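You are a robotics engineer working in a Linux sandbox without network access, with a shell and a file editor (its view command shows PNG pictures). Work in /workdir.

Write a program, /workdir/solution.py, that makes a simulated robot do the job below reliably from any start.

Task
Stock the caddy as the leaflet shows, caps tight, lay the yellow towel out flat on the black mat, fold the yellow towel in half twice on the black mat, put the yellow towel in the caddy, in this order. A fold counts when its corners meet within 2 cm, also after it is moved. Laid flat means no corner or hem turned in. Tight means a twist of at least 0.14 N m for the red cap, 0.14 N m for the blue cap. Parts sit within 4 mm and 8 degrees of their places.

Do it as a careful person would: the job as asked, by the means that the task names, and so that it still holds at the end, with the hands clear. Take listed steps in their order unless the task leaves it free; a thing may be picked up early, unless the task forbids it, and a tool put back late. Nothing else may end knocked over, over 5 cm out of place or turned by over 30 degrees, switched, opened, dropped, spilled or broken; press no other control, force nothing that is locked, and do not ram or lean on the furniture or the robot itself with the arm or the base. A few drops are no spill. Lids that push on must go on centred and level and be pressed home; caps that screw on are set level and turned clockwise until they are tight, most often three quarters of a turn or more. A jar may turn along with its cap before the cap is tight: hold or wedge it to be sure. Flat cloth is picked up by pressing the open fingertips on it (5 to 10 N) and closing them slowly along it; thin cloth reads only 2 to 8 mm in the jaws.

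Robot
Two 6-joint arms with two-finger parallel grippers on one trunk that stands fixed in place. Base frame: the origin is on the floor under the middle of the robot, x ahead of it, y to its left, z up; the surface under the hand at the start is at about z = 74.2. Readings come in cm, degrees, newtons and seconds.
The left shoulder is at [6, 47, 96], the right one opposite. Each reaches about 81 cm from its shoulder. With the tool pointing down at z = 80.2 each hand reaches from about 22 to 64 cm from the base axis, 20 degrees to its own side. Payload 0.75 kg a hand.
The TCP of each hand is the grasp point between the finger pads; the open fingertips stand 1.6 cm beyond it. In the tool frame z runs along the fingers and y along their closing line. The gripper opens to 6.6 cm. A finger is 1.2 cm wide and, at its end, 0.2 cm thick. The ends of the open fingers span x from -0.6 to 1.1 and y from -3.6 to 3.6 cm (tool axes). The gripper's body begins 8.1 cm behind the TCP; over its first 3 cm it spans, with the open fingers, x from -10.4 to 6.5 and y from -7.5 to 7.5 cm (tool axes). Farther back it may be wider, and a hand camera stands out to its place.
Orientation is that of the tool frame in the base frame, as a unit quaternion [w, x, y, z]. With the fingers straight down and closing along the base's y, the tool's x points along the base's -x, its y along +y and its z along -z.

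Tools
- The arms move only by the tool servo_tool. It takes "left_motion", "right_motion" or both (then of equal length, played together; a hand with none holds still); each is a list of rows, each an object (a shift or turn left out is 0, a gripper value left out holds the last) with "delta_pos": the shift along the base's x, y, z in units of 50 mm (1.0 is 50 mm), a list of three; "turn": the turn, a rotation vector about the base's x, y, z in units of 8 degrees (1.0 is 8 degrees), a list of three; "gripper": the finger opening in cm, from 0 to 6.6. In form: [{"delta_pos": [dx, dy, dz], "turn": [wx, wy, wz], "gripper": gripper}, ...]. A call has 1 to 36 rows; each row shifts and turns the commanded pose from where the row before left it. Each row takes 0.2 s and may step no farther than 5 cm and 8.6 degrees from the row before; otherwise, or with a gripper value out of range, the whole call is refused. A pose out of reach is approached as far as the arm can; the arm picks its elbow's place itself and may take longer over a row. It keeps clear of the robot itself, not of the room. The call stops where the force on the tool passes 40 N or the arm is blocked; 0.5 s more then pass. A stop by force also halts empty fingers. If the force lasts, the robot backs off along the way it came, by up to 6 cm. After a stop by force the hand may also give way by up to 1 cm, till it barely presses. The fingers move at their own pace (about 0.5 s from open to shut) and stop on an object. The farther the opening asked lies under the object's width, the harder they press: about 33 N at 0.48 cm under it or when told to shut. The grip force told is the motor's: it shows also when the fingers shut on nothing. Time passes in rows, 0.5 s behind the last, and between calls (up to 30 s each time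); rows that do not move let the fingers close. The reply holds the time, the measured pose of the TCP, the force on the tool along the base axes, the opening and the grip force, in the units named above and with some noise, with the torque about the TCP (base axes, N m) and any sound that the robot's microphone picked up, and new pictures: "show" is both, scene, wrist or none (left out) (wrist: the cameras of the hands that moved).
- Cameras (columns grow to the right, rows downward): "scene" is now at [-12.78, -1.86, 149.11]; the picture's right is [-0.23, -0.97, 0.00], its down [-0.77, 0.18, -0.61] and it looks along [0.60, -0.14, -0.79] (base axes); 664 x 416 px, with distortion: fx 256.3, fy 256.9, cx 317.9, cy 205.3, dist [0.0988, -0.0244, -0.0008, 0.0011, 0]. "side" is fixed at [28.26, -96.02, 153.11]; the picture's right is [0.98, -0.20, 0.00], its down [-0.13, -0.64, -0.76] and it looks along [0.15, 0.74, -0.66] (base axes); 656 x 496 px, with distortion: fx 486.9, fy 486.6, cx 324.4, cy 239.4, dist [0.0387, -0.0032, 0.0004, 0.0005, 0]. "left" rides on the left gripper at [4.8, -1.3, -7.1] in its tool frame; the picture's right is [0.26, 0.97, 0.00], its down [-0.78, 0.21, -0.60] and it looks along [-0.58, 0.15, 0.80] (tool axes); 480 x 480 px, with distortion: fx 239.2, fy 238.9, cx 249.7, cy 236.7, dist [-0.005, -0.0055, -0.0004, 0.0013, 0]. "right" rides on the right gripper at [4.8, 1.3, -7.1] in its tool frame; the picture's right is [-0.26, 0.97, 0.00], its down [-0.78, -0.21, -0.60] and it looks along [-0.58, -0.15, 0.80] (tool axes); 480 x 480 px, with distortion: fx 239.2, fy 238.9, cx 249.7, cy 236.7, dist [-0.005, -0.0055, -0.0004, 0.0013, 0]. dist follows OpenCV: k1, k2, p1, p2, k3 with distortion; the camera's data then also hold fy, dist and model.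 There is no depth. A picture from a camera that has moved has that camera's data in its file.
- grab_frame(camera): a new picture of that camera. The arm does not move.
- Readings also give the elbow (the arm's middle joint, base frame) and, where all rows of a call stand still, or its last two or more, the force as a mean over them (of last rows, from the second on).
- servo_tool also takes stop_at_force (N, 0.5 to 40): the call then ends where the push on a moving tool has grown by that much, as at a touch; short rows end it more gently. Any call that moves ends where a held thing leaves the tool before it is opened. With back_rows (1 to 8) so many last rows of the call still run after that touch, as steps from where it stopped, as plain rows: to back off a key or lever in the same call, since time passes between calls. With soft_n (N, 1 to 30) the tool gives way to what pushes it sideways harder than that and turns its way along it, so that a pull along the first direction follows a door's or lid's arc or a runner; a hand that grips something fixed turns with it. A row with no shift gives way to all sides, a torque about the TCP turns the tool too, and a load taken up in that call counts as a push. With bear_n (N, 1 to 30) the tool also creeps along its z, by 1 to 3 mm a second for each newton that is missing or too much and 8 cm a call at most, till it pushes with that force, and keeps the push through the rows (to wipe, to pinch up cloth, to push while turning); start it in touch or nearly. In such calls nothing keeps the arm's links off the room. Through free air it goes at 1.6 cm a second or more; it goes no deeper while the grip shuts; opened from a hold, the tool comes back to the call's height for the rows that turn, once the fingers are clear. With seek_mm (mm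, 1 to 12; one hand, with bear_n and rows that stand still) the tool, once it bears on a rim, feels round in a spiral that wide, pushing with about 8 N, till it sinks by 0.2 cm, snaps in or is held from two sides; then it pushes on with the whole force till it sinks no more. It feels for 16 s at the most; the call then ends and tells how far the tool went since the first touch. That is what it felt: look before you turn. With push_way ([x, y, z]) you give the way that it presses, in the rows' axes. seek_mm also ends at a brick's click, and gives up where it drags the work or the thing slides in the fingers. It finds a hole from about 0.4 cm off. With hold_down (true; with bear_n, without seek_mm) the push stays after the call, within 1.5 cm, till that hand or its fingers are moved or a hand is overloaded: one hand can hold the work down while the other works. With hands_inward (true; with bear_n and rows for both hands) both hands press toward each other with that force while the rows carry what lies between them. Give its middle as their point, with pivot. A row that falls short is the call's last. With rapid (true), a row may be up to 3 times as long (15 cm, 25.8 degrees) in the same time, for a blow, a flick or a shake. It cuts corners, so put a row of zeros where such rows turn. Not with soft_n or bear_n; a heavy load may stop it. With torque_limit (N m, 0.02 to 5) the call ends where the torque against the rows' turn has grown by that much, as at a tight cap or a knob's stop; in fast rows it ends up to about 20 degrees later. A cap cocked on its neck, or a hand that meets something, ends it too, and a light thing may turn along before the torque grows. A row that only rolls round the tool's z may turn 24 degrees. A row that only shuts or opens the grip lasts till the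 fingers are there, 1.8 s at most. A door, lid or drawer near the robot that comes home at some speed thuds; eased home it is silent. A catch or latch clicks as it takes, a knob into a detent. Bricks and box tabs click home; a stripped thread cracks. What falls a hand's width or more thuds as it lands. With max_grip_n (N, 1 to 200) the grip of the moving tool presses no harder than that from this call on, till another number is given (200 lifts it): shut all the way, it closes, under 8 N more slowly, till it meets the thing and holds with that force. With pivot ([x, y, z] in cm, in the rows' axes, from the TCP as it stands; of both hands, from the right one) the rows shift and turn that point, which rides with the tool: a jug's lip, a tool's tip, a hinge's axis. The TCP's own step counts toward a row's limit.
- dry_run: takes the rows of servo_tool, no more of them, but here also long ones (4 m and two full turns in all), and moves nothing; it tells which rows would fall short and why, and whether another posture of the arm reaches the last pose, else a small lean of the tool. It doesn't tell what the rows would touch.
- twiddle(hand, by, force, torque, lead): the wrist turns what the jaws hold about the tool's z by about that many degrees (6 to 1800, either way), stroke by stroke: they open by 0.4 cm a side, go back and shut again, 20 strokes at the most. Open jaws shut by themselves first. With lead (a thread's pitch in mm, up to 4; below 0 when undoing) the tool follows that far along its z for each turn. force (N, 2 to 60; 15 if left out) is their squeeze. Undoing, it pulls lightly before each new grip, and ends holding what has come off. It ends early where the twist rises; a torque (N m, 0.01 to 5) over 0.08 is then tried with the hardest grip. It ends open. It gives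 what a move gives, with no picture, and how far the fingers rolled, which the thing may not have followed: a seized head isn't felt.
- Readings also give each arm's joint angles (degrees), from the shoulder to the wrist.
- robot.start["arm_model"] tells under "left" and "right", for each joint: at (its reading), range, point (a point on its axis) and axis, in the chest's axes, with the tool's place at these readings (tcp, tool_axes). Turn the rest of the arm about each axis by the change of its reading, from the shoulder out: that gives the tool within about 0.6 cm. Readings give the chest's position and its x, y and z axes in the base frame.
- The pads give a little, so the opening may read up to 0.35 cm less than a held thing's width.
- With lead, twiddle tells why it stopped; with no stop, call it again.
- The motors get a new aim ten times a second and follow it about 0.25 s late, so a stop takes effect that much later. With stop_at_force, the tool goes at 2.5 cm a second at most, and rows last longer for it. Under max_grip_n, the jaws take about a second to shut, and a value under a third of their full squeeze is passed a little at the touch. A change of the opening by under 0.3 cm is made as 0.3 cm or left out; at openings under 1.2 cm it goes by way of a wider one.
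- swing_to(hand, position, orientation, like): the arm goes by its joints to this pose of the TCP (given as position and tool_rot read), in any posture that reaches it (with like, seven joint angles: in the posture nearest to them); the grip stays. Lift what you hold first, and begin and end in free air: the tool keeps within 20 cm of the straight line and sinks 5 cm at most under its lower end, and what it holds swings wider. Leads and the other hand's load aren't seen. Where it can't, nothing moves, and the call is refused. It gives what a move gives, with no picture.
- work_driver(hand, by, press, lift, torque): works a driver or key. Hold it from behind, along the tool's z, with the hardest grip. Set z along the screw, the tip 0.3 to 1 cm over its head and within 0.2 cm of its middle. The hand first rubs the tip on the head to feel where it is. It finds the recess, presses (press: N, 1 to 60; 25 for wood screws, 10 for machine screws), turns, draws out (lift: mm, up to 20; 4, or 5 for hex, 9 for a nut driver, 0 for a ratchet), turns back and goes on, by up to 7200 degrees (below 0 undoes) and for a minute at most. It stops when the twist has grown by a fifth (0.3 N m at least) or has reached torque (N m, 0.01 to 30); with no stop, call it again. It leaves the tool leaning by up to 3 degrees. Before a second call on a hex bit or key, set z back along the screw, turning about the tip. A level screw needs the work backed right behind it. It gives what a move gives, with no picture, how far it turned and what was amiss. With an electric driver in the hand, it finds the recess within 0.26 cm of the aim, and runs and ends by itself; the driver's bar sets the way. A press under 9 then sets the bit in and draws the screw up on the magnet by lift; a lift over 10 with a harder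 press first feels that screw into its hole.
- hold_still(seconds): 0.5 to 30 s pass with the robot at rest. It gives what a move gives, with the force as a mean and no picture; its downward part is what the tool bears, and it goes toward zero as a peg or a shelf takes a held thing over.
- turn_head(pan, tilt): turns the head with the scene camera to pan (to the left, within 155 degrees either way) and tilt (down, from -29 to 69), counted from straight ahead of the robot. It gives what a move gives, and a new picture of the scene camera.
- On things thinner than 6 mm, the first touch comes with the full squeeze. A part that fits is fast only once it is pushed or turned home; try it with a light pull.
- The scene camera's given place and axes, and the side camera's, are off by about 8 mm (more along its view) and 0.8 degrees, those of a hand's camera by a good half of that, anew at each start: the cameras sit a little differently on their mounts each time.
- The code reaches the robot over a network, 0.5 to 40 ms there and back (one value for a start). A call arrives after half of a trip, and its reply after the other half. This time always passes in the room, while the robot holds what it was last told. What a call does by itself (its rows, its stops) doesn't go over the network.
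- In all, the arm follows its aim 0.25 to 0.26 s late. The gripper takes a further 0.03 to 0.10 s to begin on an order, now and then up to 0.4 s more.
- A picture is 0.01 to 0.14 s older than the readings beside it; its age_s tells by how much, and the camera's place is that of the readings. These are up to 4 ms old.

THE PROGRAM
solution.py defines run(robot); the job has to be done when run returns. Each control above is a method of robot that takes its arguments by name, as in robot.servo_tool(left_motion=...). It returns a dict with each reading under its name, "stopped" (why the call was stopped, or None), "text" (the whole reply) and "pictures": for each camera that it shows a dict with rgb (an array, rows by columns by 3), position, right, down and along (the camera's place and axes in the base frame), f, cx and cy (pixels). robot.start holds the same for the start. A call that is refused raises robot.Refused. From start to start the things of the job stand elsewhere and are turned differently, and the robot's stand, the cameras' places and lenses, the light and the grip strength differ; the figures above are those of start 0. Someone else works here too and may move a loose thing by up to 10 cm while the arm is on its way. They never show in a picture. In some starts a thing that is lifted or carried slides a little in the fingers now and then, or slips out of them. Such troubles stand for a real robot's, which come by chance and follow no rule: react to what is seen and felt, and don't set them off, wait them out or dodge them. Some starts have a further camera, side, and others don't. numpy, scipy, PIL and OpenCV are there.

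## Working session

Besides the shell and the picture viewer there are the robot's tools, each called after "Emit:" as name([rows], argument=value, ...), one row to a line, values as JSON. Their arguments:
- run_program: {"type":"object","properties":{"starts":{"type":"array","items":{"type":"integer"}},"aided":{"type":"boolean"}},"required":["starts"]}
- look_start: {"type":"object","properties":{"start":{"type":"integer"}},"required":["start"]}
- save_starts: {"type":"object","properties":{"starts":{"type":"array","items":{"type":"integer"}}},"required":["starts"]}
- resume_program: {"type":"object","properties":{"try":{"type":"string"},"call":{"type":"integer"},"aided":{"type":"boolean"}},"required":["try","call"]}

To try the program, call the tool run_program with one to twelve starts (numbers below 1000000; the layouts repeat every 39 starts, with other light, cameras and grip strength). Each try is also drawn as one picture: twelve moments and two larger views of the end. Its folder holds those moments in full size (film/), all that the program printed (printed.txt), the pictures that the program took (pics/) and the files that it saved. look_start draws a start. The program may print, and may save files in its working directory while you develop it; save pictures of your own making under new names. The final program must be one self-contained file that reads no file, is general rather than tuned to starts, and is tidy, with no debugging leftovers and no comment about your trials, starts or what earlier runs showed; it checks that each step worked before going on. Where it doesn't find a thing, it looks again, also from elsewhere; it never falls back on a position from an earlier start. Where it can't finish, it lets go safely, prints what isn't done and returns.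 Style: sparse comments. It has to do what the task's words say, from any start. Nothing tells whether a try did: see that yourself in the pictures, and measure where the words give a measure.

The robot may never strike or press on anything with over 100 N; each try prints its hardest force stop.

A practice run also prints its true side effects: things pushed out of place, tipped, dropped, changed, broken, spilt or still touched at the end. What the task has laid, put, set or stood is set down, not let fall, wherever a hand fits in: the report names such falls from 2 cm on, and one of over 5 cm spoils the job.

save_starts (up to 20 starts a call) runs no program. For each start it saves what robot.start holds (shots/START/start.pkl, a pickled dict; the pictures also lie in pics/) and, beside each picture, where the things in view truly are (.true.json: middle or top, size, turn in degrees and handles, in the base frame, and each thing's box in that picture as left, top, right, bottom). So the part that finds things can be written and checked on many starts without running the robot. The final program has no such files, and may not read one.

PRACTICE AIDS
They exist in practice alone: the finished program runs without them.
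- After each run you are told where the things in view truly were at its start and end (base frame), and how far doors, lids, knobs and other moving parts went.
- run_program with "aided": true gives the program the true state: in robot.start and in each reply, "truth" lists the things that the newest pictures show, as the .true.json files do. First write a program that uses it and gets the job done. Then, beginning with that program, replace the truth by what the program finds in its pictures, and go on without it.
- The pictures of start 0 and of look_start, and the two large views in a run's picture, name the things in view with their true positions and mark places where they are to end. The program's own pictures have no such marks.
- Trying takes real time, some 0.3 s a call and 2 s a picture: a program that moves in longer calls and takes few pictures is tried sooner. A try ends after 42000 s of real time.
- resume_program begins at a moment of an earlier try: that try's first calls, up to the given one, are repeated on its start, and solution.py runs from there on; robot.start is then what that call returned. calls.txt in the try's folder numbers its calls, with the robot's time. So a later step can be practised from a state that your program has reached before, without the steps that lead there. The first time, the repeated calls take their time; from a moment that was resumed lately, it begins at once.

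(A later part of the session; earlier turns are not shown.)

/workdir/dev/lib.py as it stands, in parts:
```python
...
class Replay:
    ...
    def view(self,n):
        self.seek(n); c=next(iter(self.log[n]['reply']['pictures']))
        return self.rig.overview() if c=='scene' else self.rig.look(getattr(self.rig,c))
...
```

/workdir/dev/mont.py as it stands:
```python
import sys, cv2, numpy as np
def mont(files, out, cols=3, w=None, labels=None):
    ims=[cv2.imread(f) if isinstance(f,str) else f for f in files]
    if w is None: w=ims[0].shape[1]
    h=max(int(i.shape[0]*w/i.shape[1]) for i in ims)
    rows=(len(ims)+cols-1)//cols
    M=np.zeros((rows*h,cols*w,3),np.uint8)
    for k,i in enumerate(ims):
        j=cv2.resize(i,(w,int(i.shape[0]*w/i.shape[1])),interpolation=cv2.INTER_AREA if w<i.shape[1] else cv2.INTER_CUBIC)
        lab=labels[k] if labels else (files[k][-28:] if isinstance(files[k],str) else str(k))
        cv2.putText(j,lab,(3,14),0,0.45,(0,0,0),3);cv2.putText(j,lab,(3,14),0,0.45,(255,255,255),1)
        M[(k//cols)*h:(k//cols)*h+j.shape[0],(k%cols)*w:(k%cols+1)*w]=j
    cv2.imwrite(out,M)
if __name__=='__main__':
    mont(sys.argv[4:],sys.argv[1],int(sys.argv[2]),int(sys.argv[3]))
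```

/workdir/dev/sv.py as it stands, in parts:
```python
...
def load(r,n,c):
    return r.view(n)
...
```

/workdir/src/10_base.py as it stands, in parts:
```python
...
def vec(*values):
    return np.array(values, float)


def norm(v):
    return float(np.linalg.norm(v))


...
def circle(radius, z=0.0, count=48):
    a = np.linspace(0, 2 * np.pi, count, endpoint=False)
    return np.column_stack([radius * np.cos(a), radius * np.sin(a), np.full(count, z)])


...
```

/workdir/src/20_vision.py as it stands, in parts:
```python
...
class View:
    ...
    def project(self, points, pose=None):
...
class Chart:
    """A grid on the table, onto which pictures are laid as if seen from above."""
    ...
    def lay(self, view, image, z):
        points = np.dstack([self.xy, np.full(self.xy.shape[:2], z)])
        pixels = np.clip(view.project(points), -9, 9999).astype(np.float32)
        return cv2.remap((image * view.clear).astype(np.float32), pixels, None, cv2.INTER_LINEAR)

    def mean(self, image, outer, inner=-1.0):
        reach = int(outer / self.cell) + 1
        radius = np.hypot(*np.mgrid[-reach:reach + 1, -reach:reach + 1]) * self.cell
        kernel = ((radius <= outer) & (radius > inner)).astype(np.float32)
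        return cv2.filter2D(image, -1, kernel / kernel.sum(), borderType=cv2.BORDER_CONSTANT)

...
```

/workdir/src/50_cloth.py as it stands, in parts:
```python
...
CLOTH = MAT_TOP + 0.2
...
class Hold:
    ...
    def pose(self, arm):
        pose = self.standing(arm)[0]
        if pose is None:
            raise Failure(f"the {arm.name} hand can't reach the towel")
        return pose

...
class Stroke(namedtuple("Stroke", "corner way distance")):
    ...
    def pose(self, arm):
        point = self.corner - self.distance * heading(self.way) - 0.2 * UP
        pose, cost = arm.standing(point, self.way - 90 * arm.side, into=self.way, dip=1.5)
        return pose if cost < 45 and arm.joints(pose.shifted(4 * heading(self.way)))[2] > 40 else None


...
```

View /workdir/v/a.png

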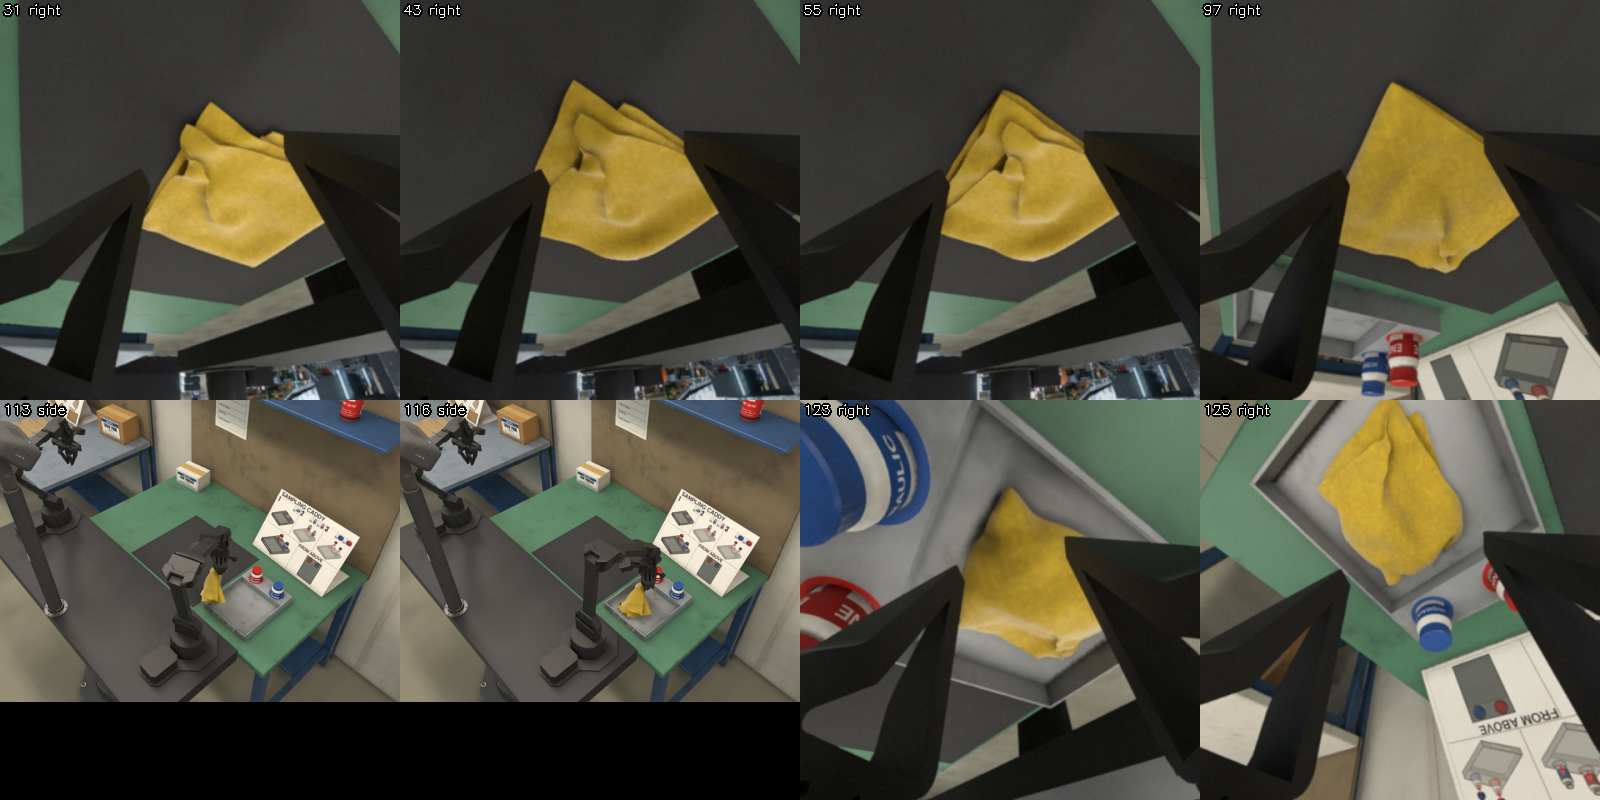

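```bash
cd /workdir && cat > dev/t64.py <<'EOF'
# collects wrist views of four-layer stacks, rectified, with true corners
exec(open('/workdir/dev/lib.py').read())
import io,contextlib,ast
out=[]
for d in sorted(glob.glob('/workdir/runs/04[128]_start*')+glob.glob('/workdir/runs/050_start*')):
    name=os.path.basename(d); L=[l for l in open(d+'/notes.txt') if l.split()[0].isdigit()]
    last=None; picks=[]
    for l in L:
        if ' own [[' in l: last=np.array(ast.literal_eval(l.split(' own ')[1].split()[0]))
        w=l.split()
        if w[1]=='find' and w[2] in('stack','tip') and last is not None:
            sp=np.linalg.norm(last[:,None,:2]-last[None,:,:2],axis=2).max()
            p=np.array(list(map(float,l.split('[')[1].split(']')[0].split())))
            if sp<7 and np.linalg.norm(last[:,:2]-p[:2],axis=1).min()<3 and p[1]>-32: picks.append((int(w[0]),last,p))
    if not picks: continue
    with contextlib.redirect_stdout(io.StringIO()): r=Replay(name)
    for n,c,p in picks:
        if 'right' not in r.log[n]['reply']['pictures']: continue
        v=r.view(n); ch=Chart(p-vec(11,3,0),p+vec(3,11,0),0.05)
        im=np.dstack([ch.lay(v,v.rgb[...,k].astype(np.float32),CLOTH+0.3) for k in (2,1,0)])
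        out.append(dict(name=name,n=n,true=c,tip=p,low=ch.low,im=im,cam=v.pose.p,px=v.project(c) if hasattr(v,'project') else None))
pickle.dump(out,open('/workdir/v/stacks.pkl','wb')); print(len(out),[(o['name'][:3]+o['name'][9:],o['n']) for o in out])
EOF
python3 dev/t64.py; sed -n 1,110p src/20_vision.py
```

```text
29 [('0420', 739), ('04210', 577), ('0422', 554), ('04220', 559), ('04231', 792), ('0425', 589), ('04812', 521), ('04812', 534), ('04814', 548), ('04814', 561), ('04815', 822), ('04815', 835), ('04817', 592), ('04817', 605), ('04828', 619), ('0483', 506), ('0483', 519), ('04830', 654), ('04830', 667), ('04831', 517), ('04831', 530), ('0487', 531), ('0487', 544), ('0488', 509), ('0488', 522), ('05010', 19), ('05010', 31), ('05010', 43), ('05010', 55)]
# ---------------------------------------------------------------- pictures

def colour_cast(rgb):
    """The camera's tint, taken from the dark grey things in a picture."""
    pixels = cv2.blur(rgb, (3, 3)).reshape(-1, 3)[::5].astype(np.float32)
    tint = np.log(pixels + 4)
    tint -= tint.mean(1, keepdims=True)
    tint = tint[(pixels.mean(1) > 20) & (pixels.mean(1) < 100)]
    cast = np.zeros(3, np.float32)
    for tolerance in (0.2, 0.1, 0.06):
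        cast = np.median(tint[abs(tint - cast).max(1) < tolerance], 0)
    return cast


class View:
    """A picture, the pose of its camera, and maps of how much each pixel is of each colour."""

    def __init__(self, picture, pose, cast):
        self.pose = pose
        self.K = np.array([[picture["f"], 0, picture["cx"]],
                           [0, picture.get("fy", picture["f"]), picture["cy"]], [0, 0, 1.0]])
        self.dist = np.array(picture.get("dist", [0.0] * 5), float)
        rgb = cv2.GaussianBlur(picture["rgb"].astype(np.float32), (0, 0), 0.7)
        self.rgb = rgb = (rgb + 4) / np.exp(cast)
        self.clear = np.ones(rgb.shape[:2], np.float32)
        r, g, b = rgb[..., 0], rgb[..., 1], rgb[..., 2]
        warm, cool, light = np.log(r / g), np.log(b / g), rgb.mean(2)
        self.share = {
            "green": ramp(np.minimum(-0.55 * warm, -cool), 0.04, 0.11),
            "yellow": ramp(-cool, 0.3, 0.55) * ramp(warm, -0.2, -0.05) * ramp(warm, 0.65, 0.45),
            "red": ramp(warm, 0.2, 0.45) * ramp(cool, -0.55, -0.35),
            "blue": ramp(cool, 0.12, 0.28),
        }
        plain = 1 - np.minimum(sum(self.share.values()), 1)
        self.share["white"] = plain * ramp(light, 105, 140)
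        self.share["dark"] = plain - self.share["white"]
        self.field = {"light": light, "white": rgb.min(2), "red": r - (g + b) / 2, "blue": b - (r + g) / 2,
                      "yellow": (r + g) / 2 - b, "not green": (r + b) / 2 - g, "shade": -light}

    def project(self, points, pose=None):
        c = (pose or self.pose).local(np.atleast_2d(points))
        depth = np.maximum(c[..., 2], 1e-3)
        x, y = c[..., 0] / depth, c[..., 1] / depth
        k1, k2, p1, p2, k3 = self.dist
        r2 = np.minimum(x * x + y * y, 3.0)
        scale = 1 + r2 * (k1 + r2 * (k2 + r2 * k3))
        u = x * scale + 2 * p1 * x * y + p2 * (r2 + 2 * x * x)
        v = y * scale + p1 * (r2 + 2 * y * y) + 2 * p2 * x * y
        return np.stack([u * self.K[0, 0] + self.K[0, 2], v * self.K[1, 1] + self.K[1, 2]], -1)

    def rays(self, pixels):
        flat = cv2.undistortPointsIter(np.asarray(pixels, float).reshape(-1, 1, 2), self.K, self.dist,
                                       None, None, (3, 30, 1e-8)).reshape(-1, 2)
        return np.column_stack([flat, np.ones(len(flat))]) @ self.pose.R.T

    def on_plane(self, pixels, z):
        rays = self.rays(pixels)
        return self.pose.p + rays * ((z - self.pose.p[2]) / rays[:, 2])[:, None]

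    def hide(self, points, margin):
        mask = np.zeros(self.clear.shape, np.uint8)
        pixels = np.clip(self.project(points), -4000, 4000).astype(np.int32)
        cv2.fillConvexPoly(mask, cv2.convexHull(pixels), 1)
        self.clear[cv2.dilate(mask, np.ones((2 * margin + 1,) * 2)) > 0] = 0

    def hide_fingers(self, hand, width):
        back = FINGER[[1, 2]] + 2.75 * (FINGER[[0, 3]] - FINGER[[1, 2]])
        for side in (1, -1):
            self.hide(hand.at((np.vstack([FINGER, back]) + vec(0, width / 2, 0)) * vec(1, side, 1)), 4)


class Chart:
    """A grid on the table, onto which pictures are laid as if seen from above."""

    def __init__(self, low, high, cell):
        self.low, self.cell = vec(*low[:2]), cell
        axes = [np.arange(low[i], high[i], cell) for i in (0, 1)]
        self.xy = np.stack(np.meshgrid(*axes, indexing="ij"), -1)

    def lay(self, view, image, z):
        points = np.dstack([self.xy, np.full(self.xy.shape[:2], z)])
        pixels = np.clip(view.project(points), -9, 9999).astype(np.float32)
        return cv2.remap((image * view.clear).astype(np.float32), pixels, None, cv2.INTER_LINEAR)

    def mean(self, image, outer, inner=-1.0):
        reach = int(outer / self.cell) + 1
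        radius = np.hypot(*np.mgrid[-reach:reach + 1, -reach:reach + 1]) * self.cell
        kernel = ((radius <= outer) & (radius > inner)).astype(np.float32)
        return cv2.filter2D(image, -1, kernel / kernel.sum(), borderType=cv2.BORDER_CONSTANT)

    def peak(self, score):
        index = np.unravel_index(score.argmax(), score.shape)
        return self.xy[index], float(score[index])

    def distance(self, point):
        return np.linalg.norm(self.xy - point[:2], axis=2)


WORKTOP = Chart((14, -88), (72, 58), 0.4)


# ---------------------------------------------------------------- fitting outlines to edges

def outline(view, field, points, pose=None):
    """An edge with `field` high on its left, as (view, field, pixels, outward normals)."""
    pixels = view.project(points, pose)
    along = np.gradient(pixels, axis=0)
    along /= np.linalg.norm(along, axis=1, keepdims=True) + 1e-9
    return view, field, pixels, np.column_stack([-along[:, 1], along[:, 0]])
```

```bash
cd /workdir && cat > dev/t65.py <<'EOF'
import pickle,cv2,numpy as np
S=pickle.load(open('/workdir/v/stacks.pkl','rb')); ims=[]
for o in S:
    im=o['im']; g=im[...,1:].mean(2); m=np.median(g[(im[...,1]-im[...,0])>40])
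    im=np.ascontiguousarray(np.clip((g/m-0.45)*330,0,255).astype(np.uint8)[::-1,::-1]); im=cv2.cvtColor(im,cv2.COLOR_GRAY2BGR); H=im.shape[0]
    for p in o['true']:
        q=o['cam']+(p-o['cam'])*(74.7-o['cam'][2])/(p[2]-o['cam'][2])
        cv2.circle(im,(int(H-1-(q[1]-o['low'][1])/.05),int(H-1-(q[0]-o['low'][0])/.05)),3,(0,0,255) if p[2]<75.3 else (255,0,0),-1)
    cv2.putText(im,f"{o['name'][:3]}_{o['name'][9:]}:{o['n']}",(3,12),0,.42,(0,255,255),1); ims.append(cv2.resize(im,(270,270)))
ims+=[0*ims[0]]*(-len(ims)%6)
cv2.imwrite('/workdir/v/a.png',np.vstack([np.hstack(ims[i:i+6]) for i in range(0,len(ims),6)]))
EOF
python3 dev/t65.py
```

```text
(no output)
```

View /workdir/v/a.png

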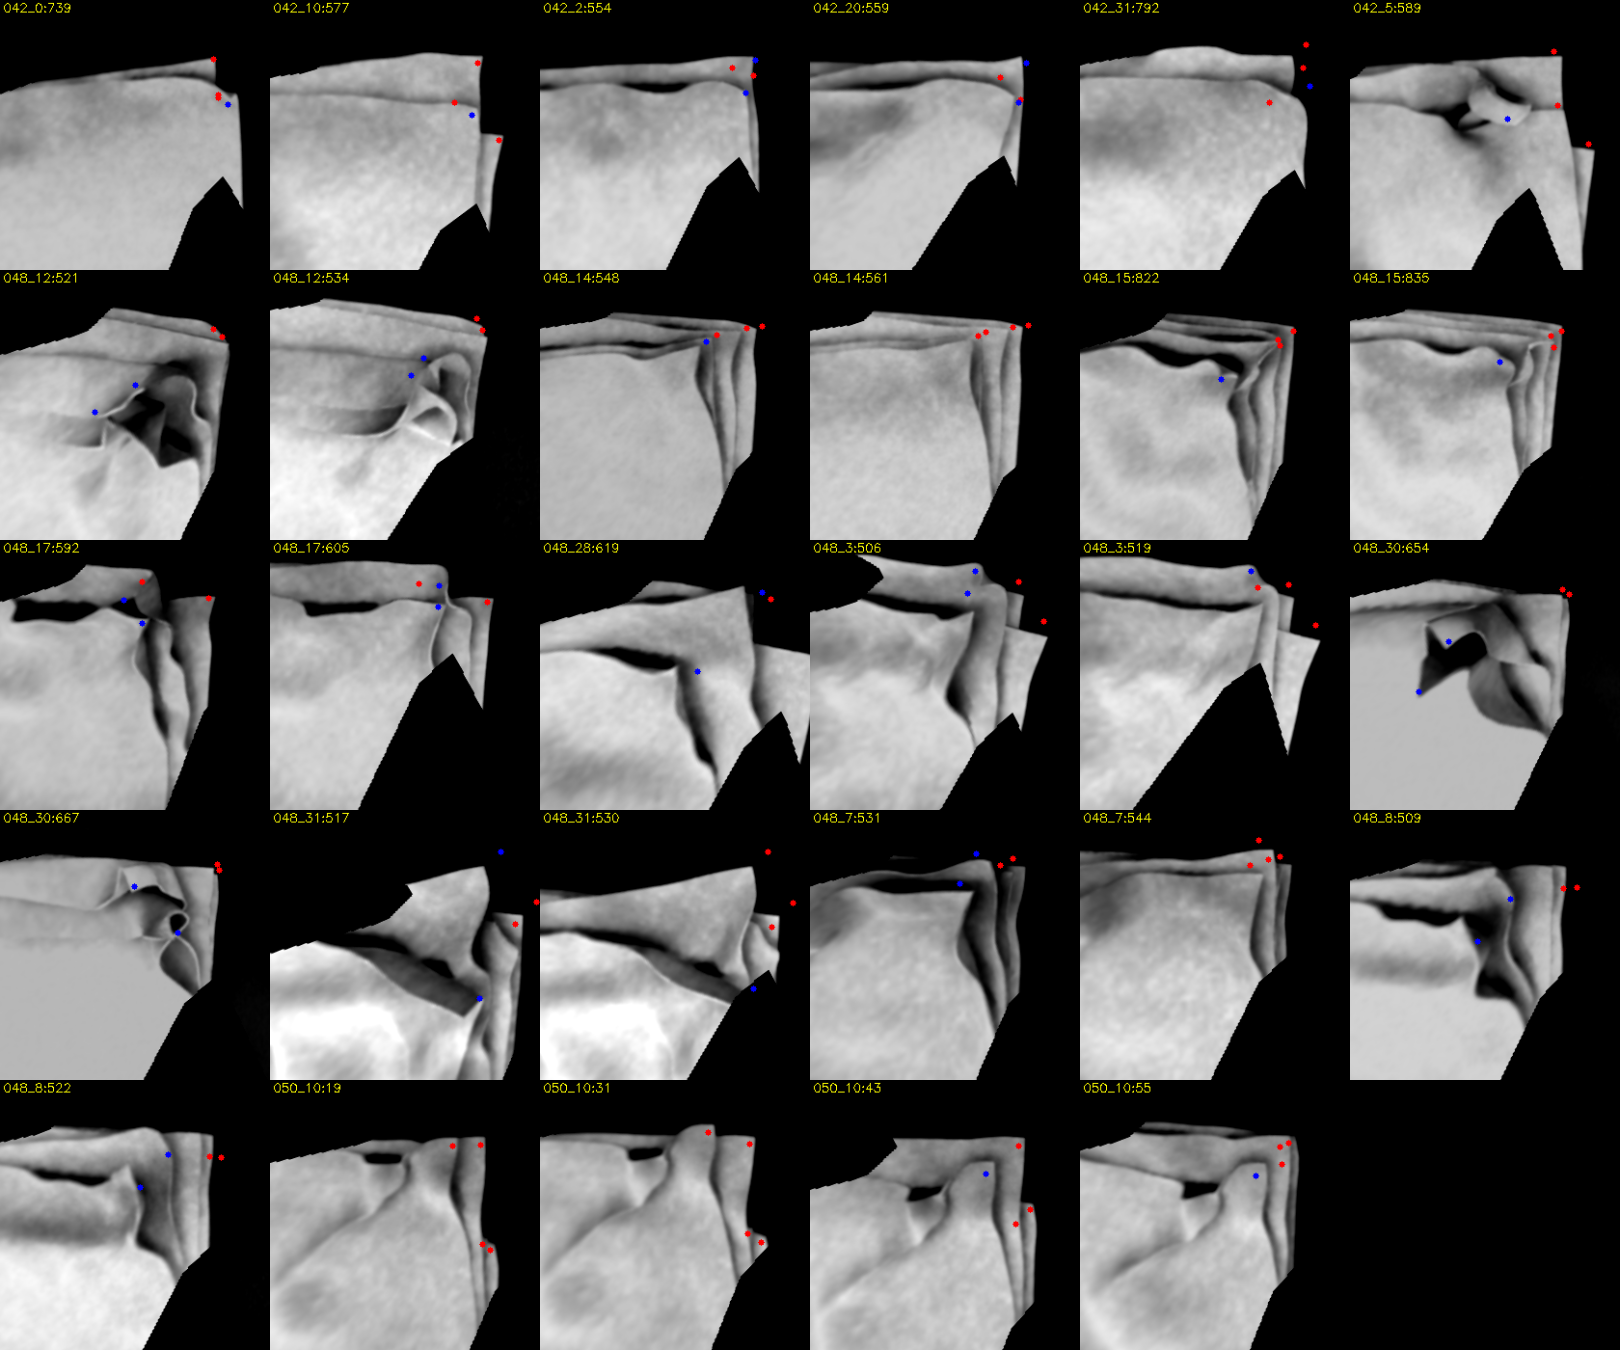

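```bash
cd /workdir && cat > dev/t66.py <<'EOF'
import pickle,cv2,numpy as np,sys
S=pickle.load(open('/workdir/v/stacks.pkl','rb')); ims=[]; C=.05
thr=float(sys.argv[1]); R=int(sys.argv[2])
for o in S:
    im=o['im']; yel=(im[...,1]-im[...,0])>0.3*np.median((im[...,1]-im[...,0])[(im[...,1]-im[...,0])>40])
    g=np.log(im[...,1]+im[...,2]+8)
    gx=cv2.Sobel(cv2.GaussianBlur(g,(0,0),sigmaX=4,sigmaY=1),-1,0,1)/8/C
    gy=cv2.Sobel(cv2.GaussianBlur(g,(0,0),sigmaX=1,sigmaY=4),-1,1,0)/8/C
    e=np.hypot(gx,gy)
    free=((e<thr)&yel).astype(np.uint8)
    k=cv2.getStructuringElement(cv2.MORPH_ELLIPSE,(2*R+1,)*2)
    core=cv2.erode(free,k); n,lab=cv2.connectedComponents(core)
    X,Y=np.meshgrid(o['low'][0]+C*np.arange(g.shape[0]),o['low'][1]+C*np.arange(g.shape[1]),indexing='ij')
    seed=(np.hypot(X-o['tip'][0]+6.5,Y-o['tip'][1]-6.5)<2.5)&(lab>0)
    top=cv2.dilate((lab==np.bincount(lab[seed]).argmax()).astype(np.uint8),k)>0
    i=np.argmax(np.where(top,X-Y,-1e9)); t=np.array([X.flat[i],Y.flat[i]])
    m=np.median(g[yel]); v=np.clip((np.exp(g-m)-0.45)*330,0,255).astype(np.uint8); v=cv2.cvtColor(v,cv2.COLOR_GRAY2BGR); v[top,0]//=2
    v=np.ascontiguousarray(v[::-1,::-1]); H=v.shape[0]; px=lambda q:(int(H-1-(q[1]-o['low'][1])/C),int(H-1-(q[0]-o['low'][0])/C))
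    for p in o['true']:
        q=o['cam']+(p-o['cam'])*(74.7-o['cam'][2])/(p[2]-o['cam'][2]); cv2.circle(v,px(q),3,(0,0,255) if p[2]<75.3 else (255,0,0),-1)
    cv2.circle(v,px(t),5,(0,200,0),2)
    cv2.putText(v,f"{o['name'][:3]}_{o['name'][9:]}:{o['n']}",(3,12),0,.42,(0,255,255),1); ims.append(cv2.resize(v,(240,240)))
ims+=[0*ims[0]]*(-len(ims)%6)
cv2.imwrite('/workdir/v/a.png',np.vstack([np.hstack(ims[i:i+6]) for i in range(0,len(ims),6)]))
EOF
python3 dev/t66.py 0.2 5
```

```text
(no output)
```

View /workdir/v/a.png

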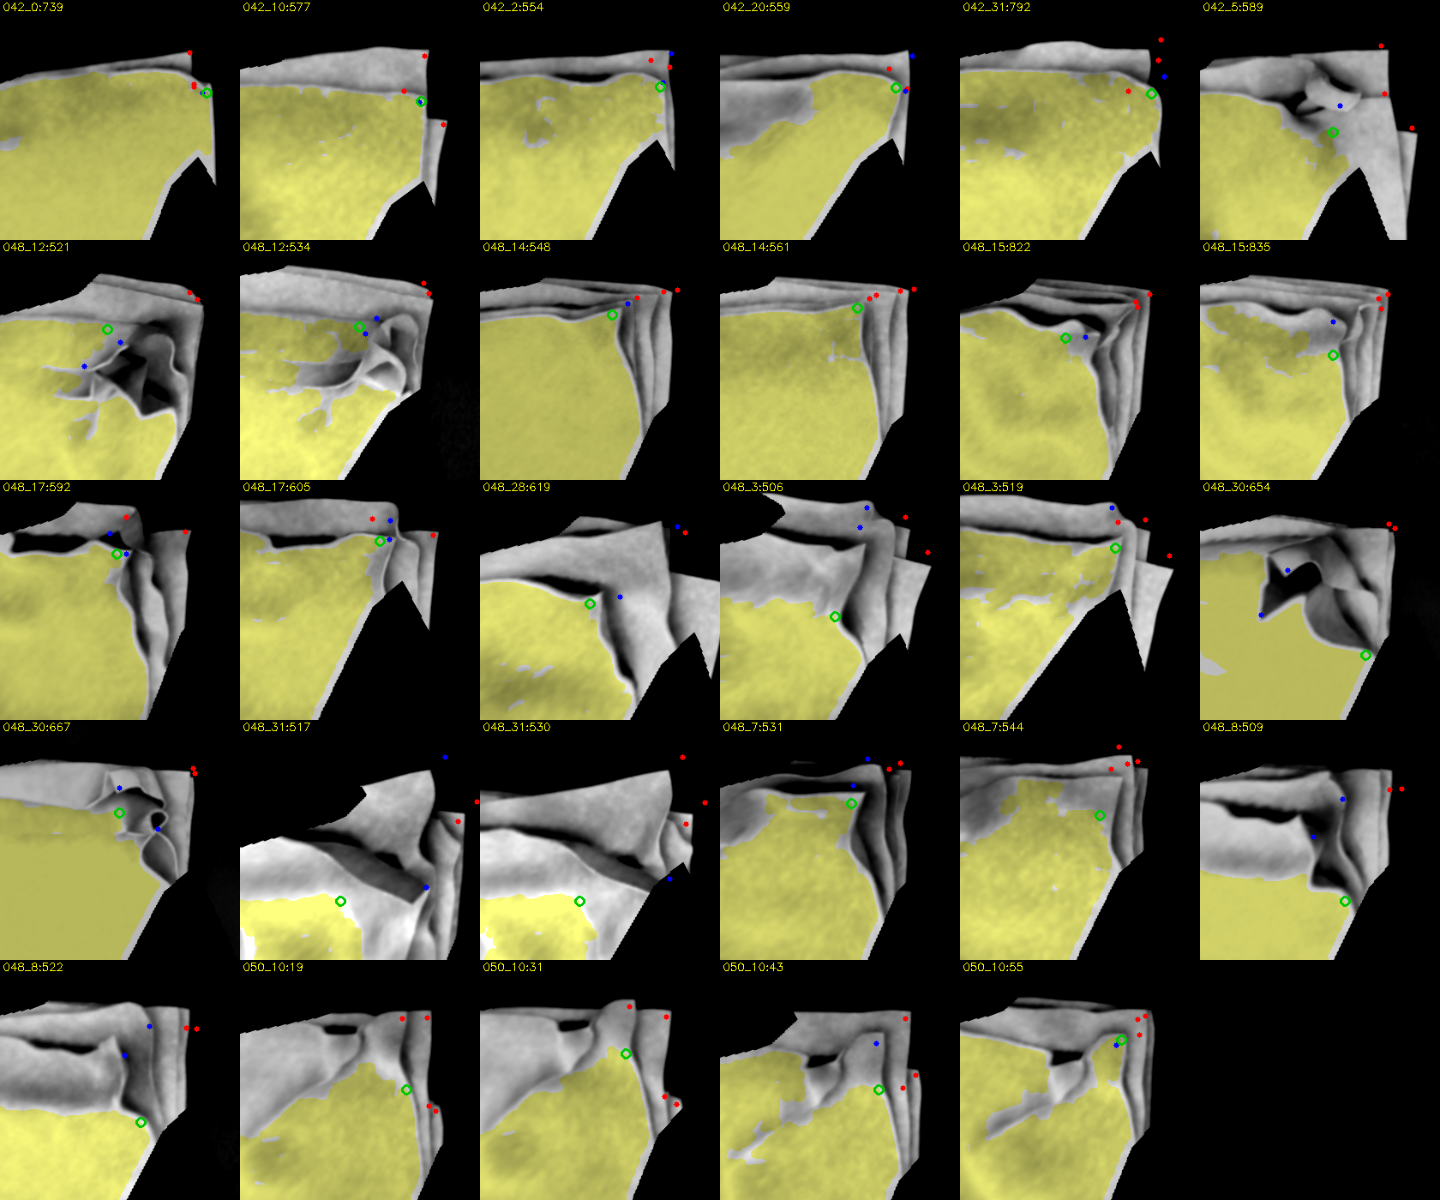

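```bash
cd /workdir && python3 - <<'EOF'
s=open('dev/t66.py').read()
s=s.replace("""    gx=cv2.Sobel(cv2.GaussianBlur(g,(0,0),sigmaX=4,sigmaY=1),-1,0,1)/8/C
    gy=cv2.Sobel(cv2.GaussianBlur(g,(0,0),sigmaX=1,sigmaY=4),-1,1,0)/8/C
    e=np.hypot(gx,gy)
""","""    e=0
    for blur in ((4,1),(1,4)):
        f=cv2.GaussianBlur(g,(0,0),sigmaX=blur[0],sigmaY=blur[1])
        size=(int(sys.argv[3]),1) if blur[0]==1 else (1,int(sys.argv[3]))
        e=np.maximum(e,cv2.morphologyEx(f,cv2.MORPH_BLACKHAT,np.ones(size[::-1],np.uint8)))
""")
open('dev/t67.py','w').write(s)
EOF
python3 dev/t67.py 0.035 5 11
```

```text
(no output)
```

View /workdir/v/a.png

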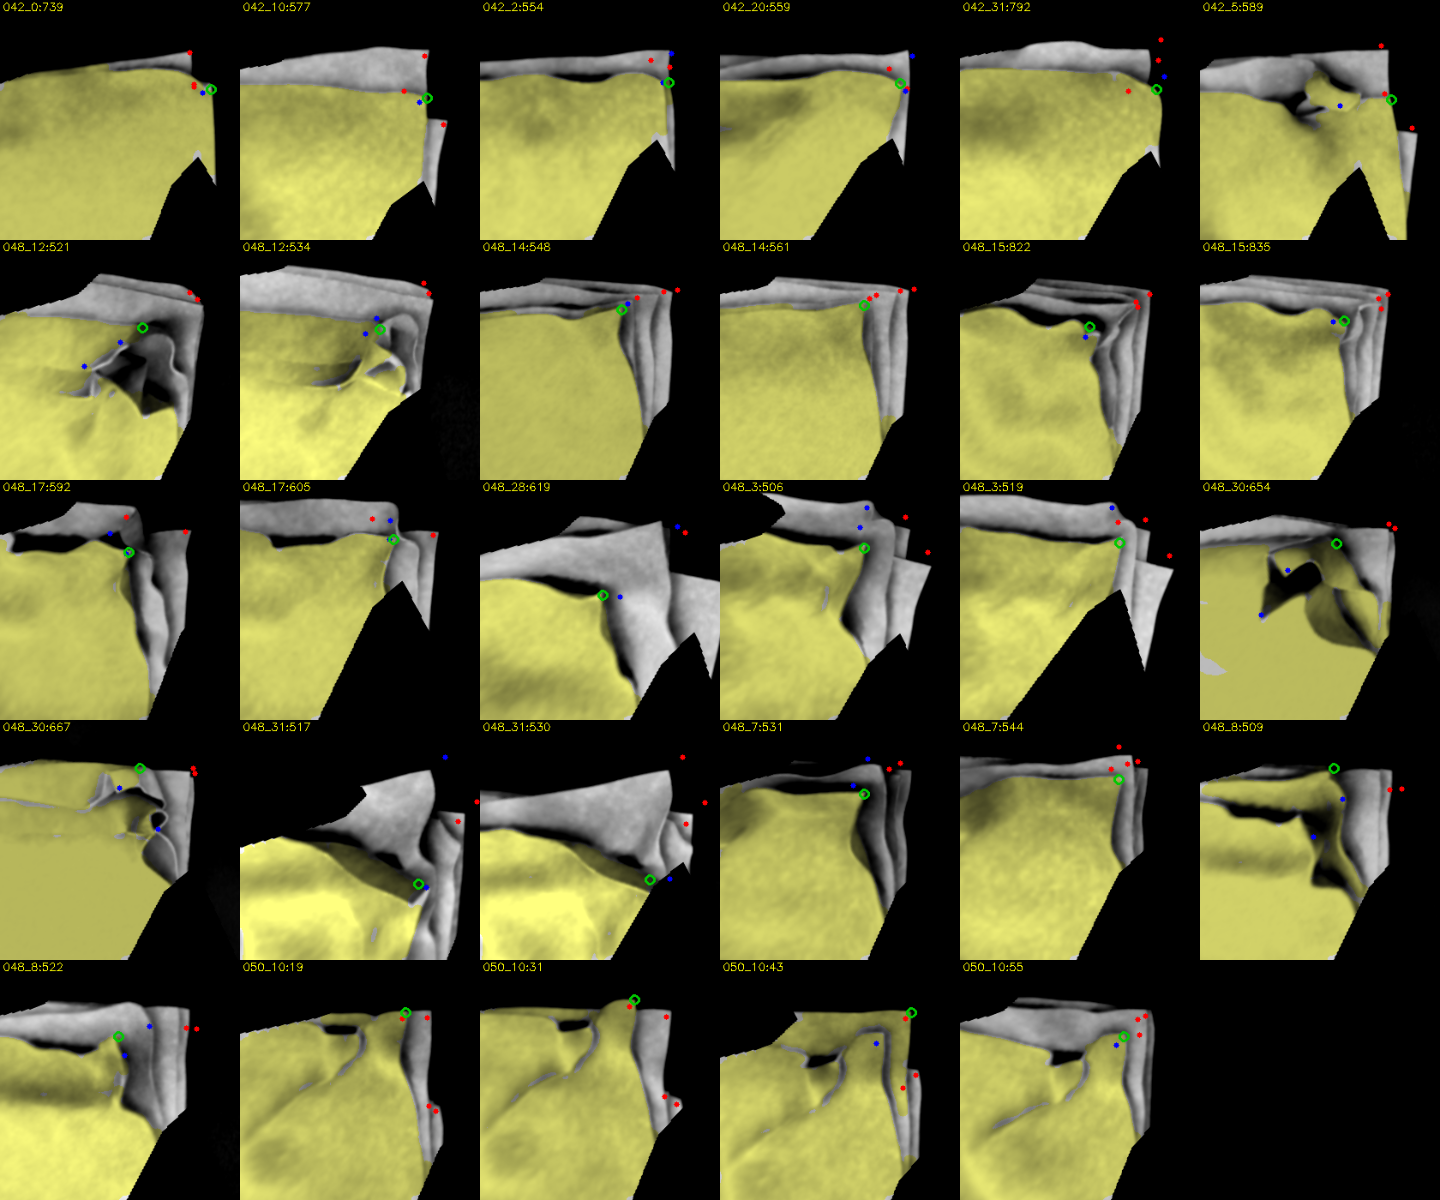

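```bash
cd /workdir
ls dev/cloth_v*; for f in dev/cloth_v10.py dev/cloth_v11.py dev/cloth_v12.py; do [ -f $f ] && grep -n "def fold_again" $f; done; sed -n '/def fold_again/,/def stow/p' dev/cloth_v11.py; sed -n '/^class Hold/,/def find/p' dev/cloth_v11.py; sed -n '/def pinch/,/def iron/p' dev/cloth_v11.py
```

```text
dev/cloth_v1.py
dev/cloth_v10.py
dev/cloth_v11.py
dev/cloth_v12.py
dev/cloth_v13.py
dev/cloth_v2.py
dev/cloth_v3.py
dev/cloth_v4.py
dev/cloth_v5.py
dev/cloth_v6.py
dev/cloth_v7.py
dev/cloth_v8.py
dev/cloth_v9.py
554:    def fold_again(self, corners, ahead):
550:    def fold_again(self, corners, ahead):
583:    def fold_again(self, corners, ahead):
    def fold_again(self, corners, ahead):
        """Takes the near end of the strip over onto the far one. The hands work close together, so they lean apart."""
        rig, (left, right) = self.rig, self.rig.arms
        along, across = heading(ahead), heading(ahead + 90)
        holds = {right: Hold(corners[0], ahead + 45, "square", ahead, 3.3, 2.6 * across, ahead + 90, 2),
                 left: Hold(corners[3], ahead - 45, "tip", ahead, 2.4, -1.0 * across, ahead - 90, 2, 33)}
        self.pinch({right: holds[right]})
        self.lead({right: [(at_height(self.held[right][0], CLOTH + 4), None)]})
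        snap(self.rig, right, "lifted")  #dbg
        self.slants[right] = 34 * across
        self.lead({right: [(at_height(self.held[right][0], CLOTH + 3), ahead + 90)]})
        rig.steer({right: self.holding(right, *self.held[right])})
        snap(self.rig, right, "leant")  #dbg
        self.pinch({left: holds[left]})
        self.slants[left] = -self.slants[right]
        apart = max((holds[left].point + holds[left].grip - self.held[right][0]) @ across - 1, 10.0)
        draw = (max(self.near + 5, 33) - np.mean(corners, 0)[0]) * along
        mark, spine = Hold(corners[1] + draw, ahead + 135, "square"), np.mean(corners, 0) + draw
        start = at_height(self.held[right][0] + ((spine - self.held[right][0]) @ along) * along, CLOTH)

        def over(point):
            return {left: [(point + apart * across, ahead - 90)], right: [(point, ahead + 90)]}

        for by, height in ((-10.5, 10.5), (-5, 12), (1, 12), (TOWEL / 2 - 6.5, 5.5)):
            self.lead(over(start + by * along + height * UP), 2.0)
            if height < 11: snap(self.rig, None, "over")  #dbg
        mark.find(rig.look(right))
        grip = holds[right].grip
        inset = (grip @ across + 0.2) * across - (grip @ along + 0.1) * along
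        note("end", mark.point, grip, inset, apart)  #dbg
        self.lead(over(mark.point + inset + 3.5 * UP), 1.5)
        self.release(left, rise=1.6, lift=5.0)
        self.guide({left: fingertips(left) + vec(0, 10, 4)})
        rig.park(left)
        self.slants = {}
        self.lead({right: [(mark.point + inset + 3 * UP, ahead + 90)]}, 1.5)
        self.release(right, at={right: mark.point + inset}, rise=1.3, lift=5.0)
        self.iron({right: Stroke(mark.point + 0.8 * across, ahead - 20, 4.6)})

    def left_behind(self, arm):
        """How much cloth lies on the mat on the outer side of a lifted tuck."""
        view, tip = self.rig.look(arm), fingertips(arm)
        view.hide(arm.pose.at(list(product((-1, 4.5), (-0.7, 0.7), (0, 2)))), 0)
        chart = Chart(tip - 9, tip + 9, 0.1)
        outside = (chart.xy - tip[:2]) @ arm.pose.R[:2, 0] > 0
        return chart.lay(view, view.share["yellow"], CLOTH)[outside].sum() * chart.cell ** 2

    def stow(self, corners, ahead, bay):
class Hold:
    """A pinch at a point of the rim: at a "tip", a "square" corner or an "edge". `way` leads from there into the cloth.

    The inner finger stands `depth` in along the bearing `into`; the outer one pushes the rim up against it."""

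    def __init__(self, point, way, kind="tip", into=None, depth=2.8, aside=0.0, yaw=None, layers=1, lean=6):
        self.point, self.way, self.kind, self.lean = point, way, kind, lean
        self.into = way if into is None else into
        self.yaw = self.into + 90 if yaw is None else yaw
        self.grip, self.opening, self.step = depth * heading(self.into) + aside, depth + 0.9, STEPS[layers]

    def deepen(self):
        self.grip, self.opening, self.step = self.grip + 0.6 * heading(self.into), self.opening + 0.8, self.step + 0.12

    def dip(self, opening):
        """The tilt that has the outer finger on the mat while the inner one stands on the layers."""
        return min(math.degrees(self.step / opening), 12)

    def middle(self):
        return self.point + self.grip - self.opening / 2 * heading(self.into)

    def standing(self, arm):
        return arm.standing(at_height(self.middle(), MAT_TOP), self.yaw, self.lean, self.into, self.dip(self.opening))

    def pose(self, arm):
        pose = self.standing(arm)[0]
        if pose is None:
            raise Failure(f"the {arm.name} hand can't reach the towel")
        return pose

    def find(self, view, within=3.5):
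    def pinch(self, holds):
        rig, missing = self.rig, dict(holds)
        self.slants = {arm: slant for arm, slant in self.slants.items() if arm in self.held}
        for _ in range(3):
            rig.travel({arm: hold.pose(arm).raised(7) for arm, hold in missing.items()}, 88, grip=WIDE_OPEN)
            for arm, hold in missing.items():
                hold.find(rig.look(arm))
            rig.play({arm: [{"gripper": hold.opening}] for arm, hold in missing.items()})
            self.touch({arm: hold.pose(arm) for arm, hold in missing.items()}, 7)
            grips = {arm: hold.grip + at_height(fingertips(arm) - hold.middle(), 0) for arm, hold in missing.items()}
            if any(isinstance(hold, Tuck) for hold in missing.values()):
                self.gather(missing)
            else:
                self.sweep({arm: hold.into for arm, hold in missing.items()}, {arm: hold.dip(2.0) for arm, hold in missing.items()}, 0, 6, 3)
            for arm in missing: snap(rig, arm, "shut")  #dbg
            lifted = {arm: [arm.pose.raised(3)] for arm in missing}
            for _ in range(2):
                with suppress(Failure):
                    rig.move(lifted, step=0.8)
                    break
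            for arm, hold in list(missing.items()):
                note("grip", grips[arm], arm.width, LOG[-1]["reply"][arm.name + "_finger_force"])  #dbg
                if NIPPED < arm.width < 1.4:
                    missing.pop(arm).grip = grips[arm]
                    self.held[arm] = fingertips(arm), wrap(bearing(arm.pose.R[:, 1]) - 90 - arm.outward(hold.point))
                else:
                    hold.deepen()
            if not missing:
                return
        raise Failure("the towel doesn't come into the fingers")

    def iron(self, strokes):
```

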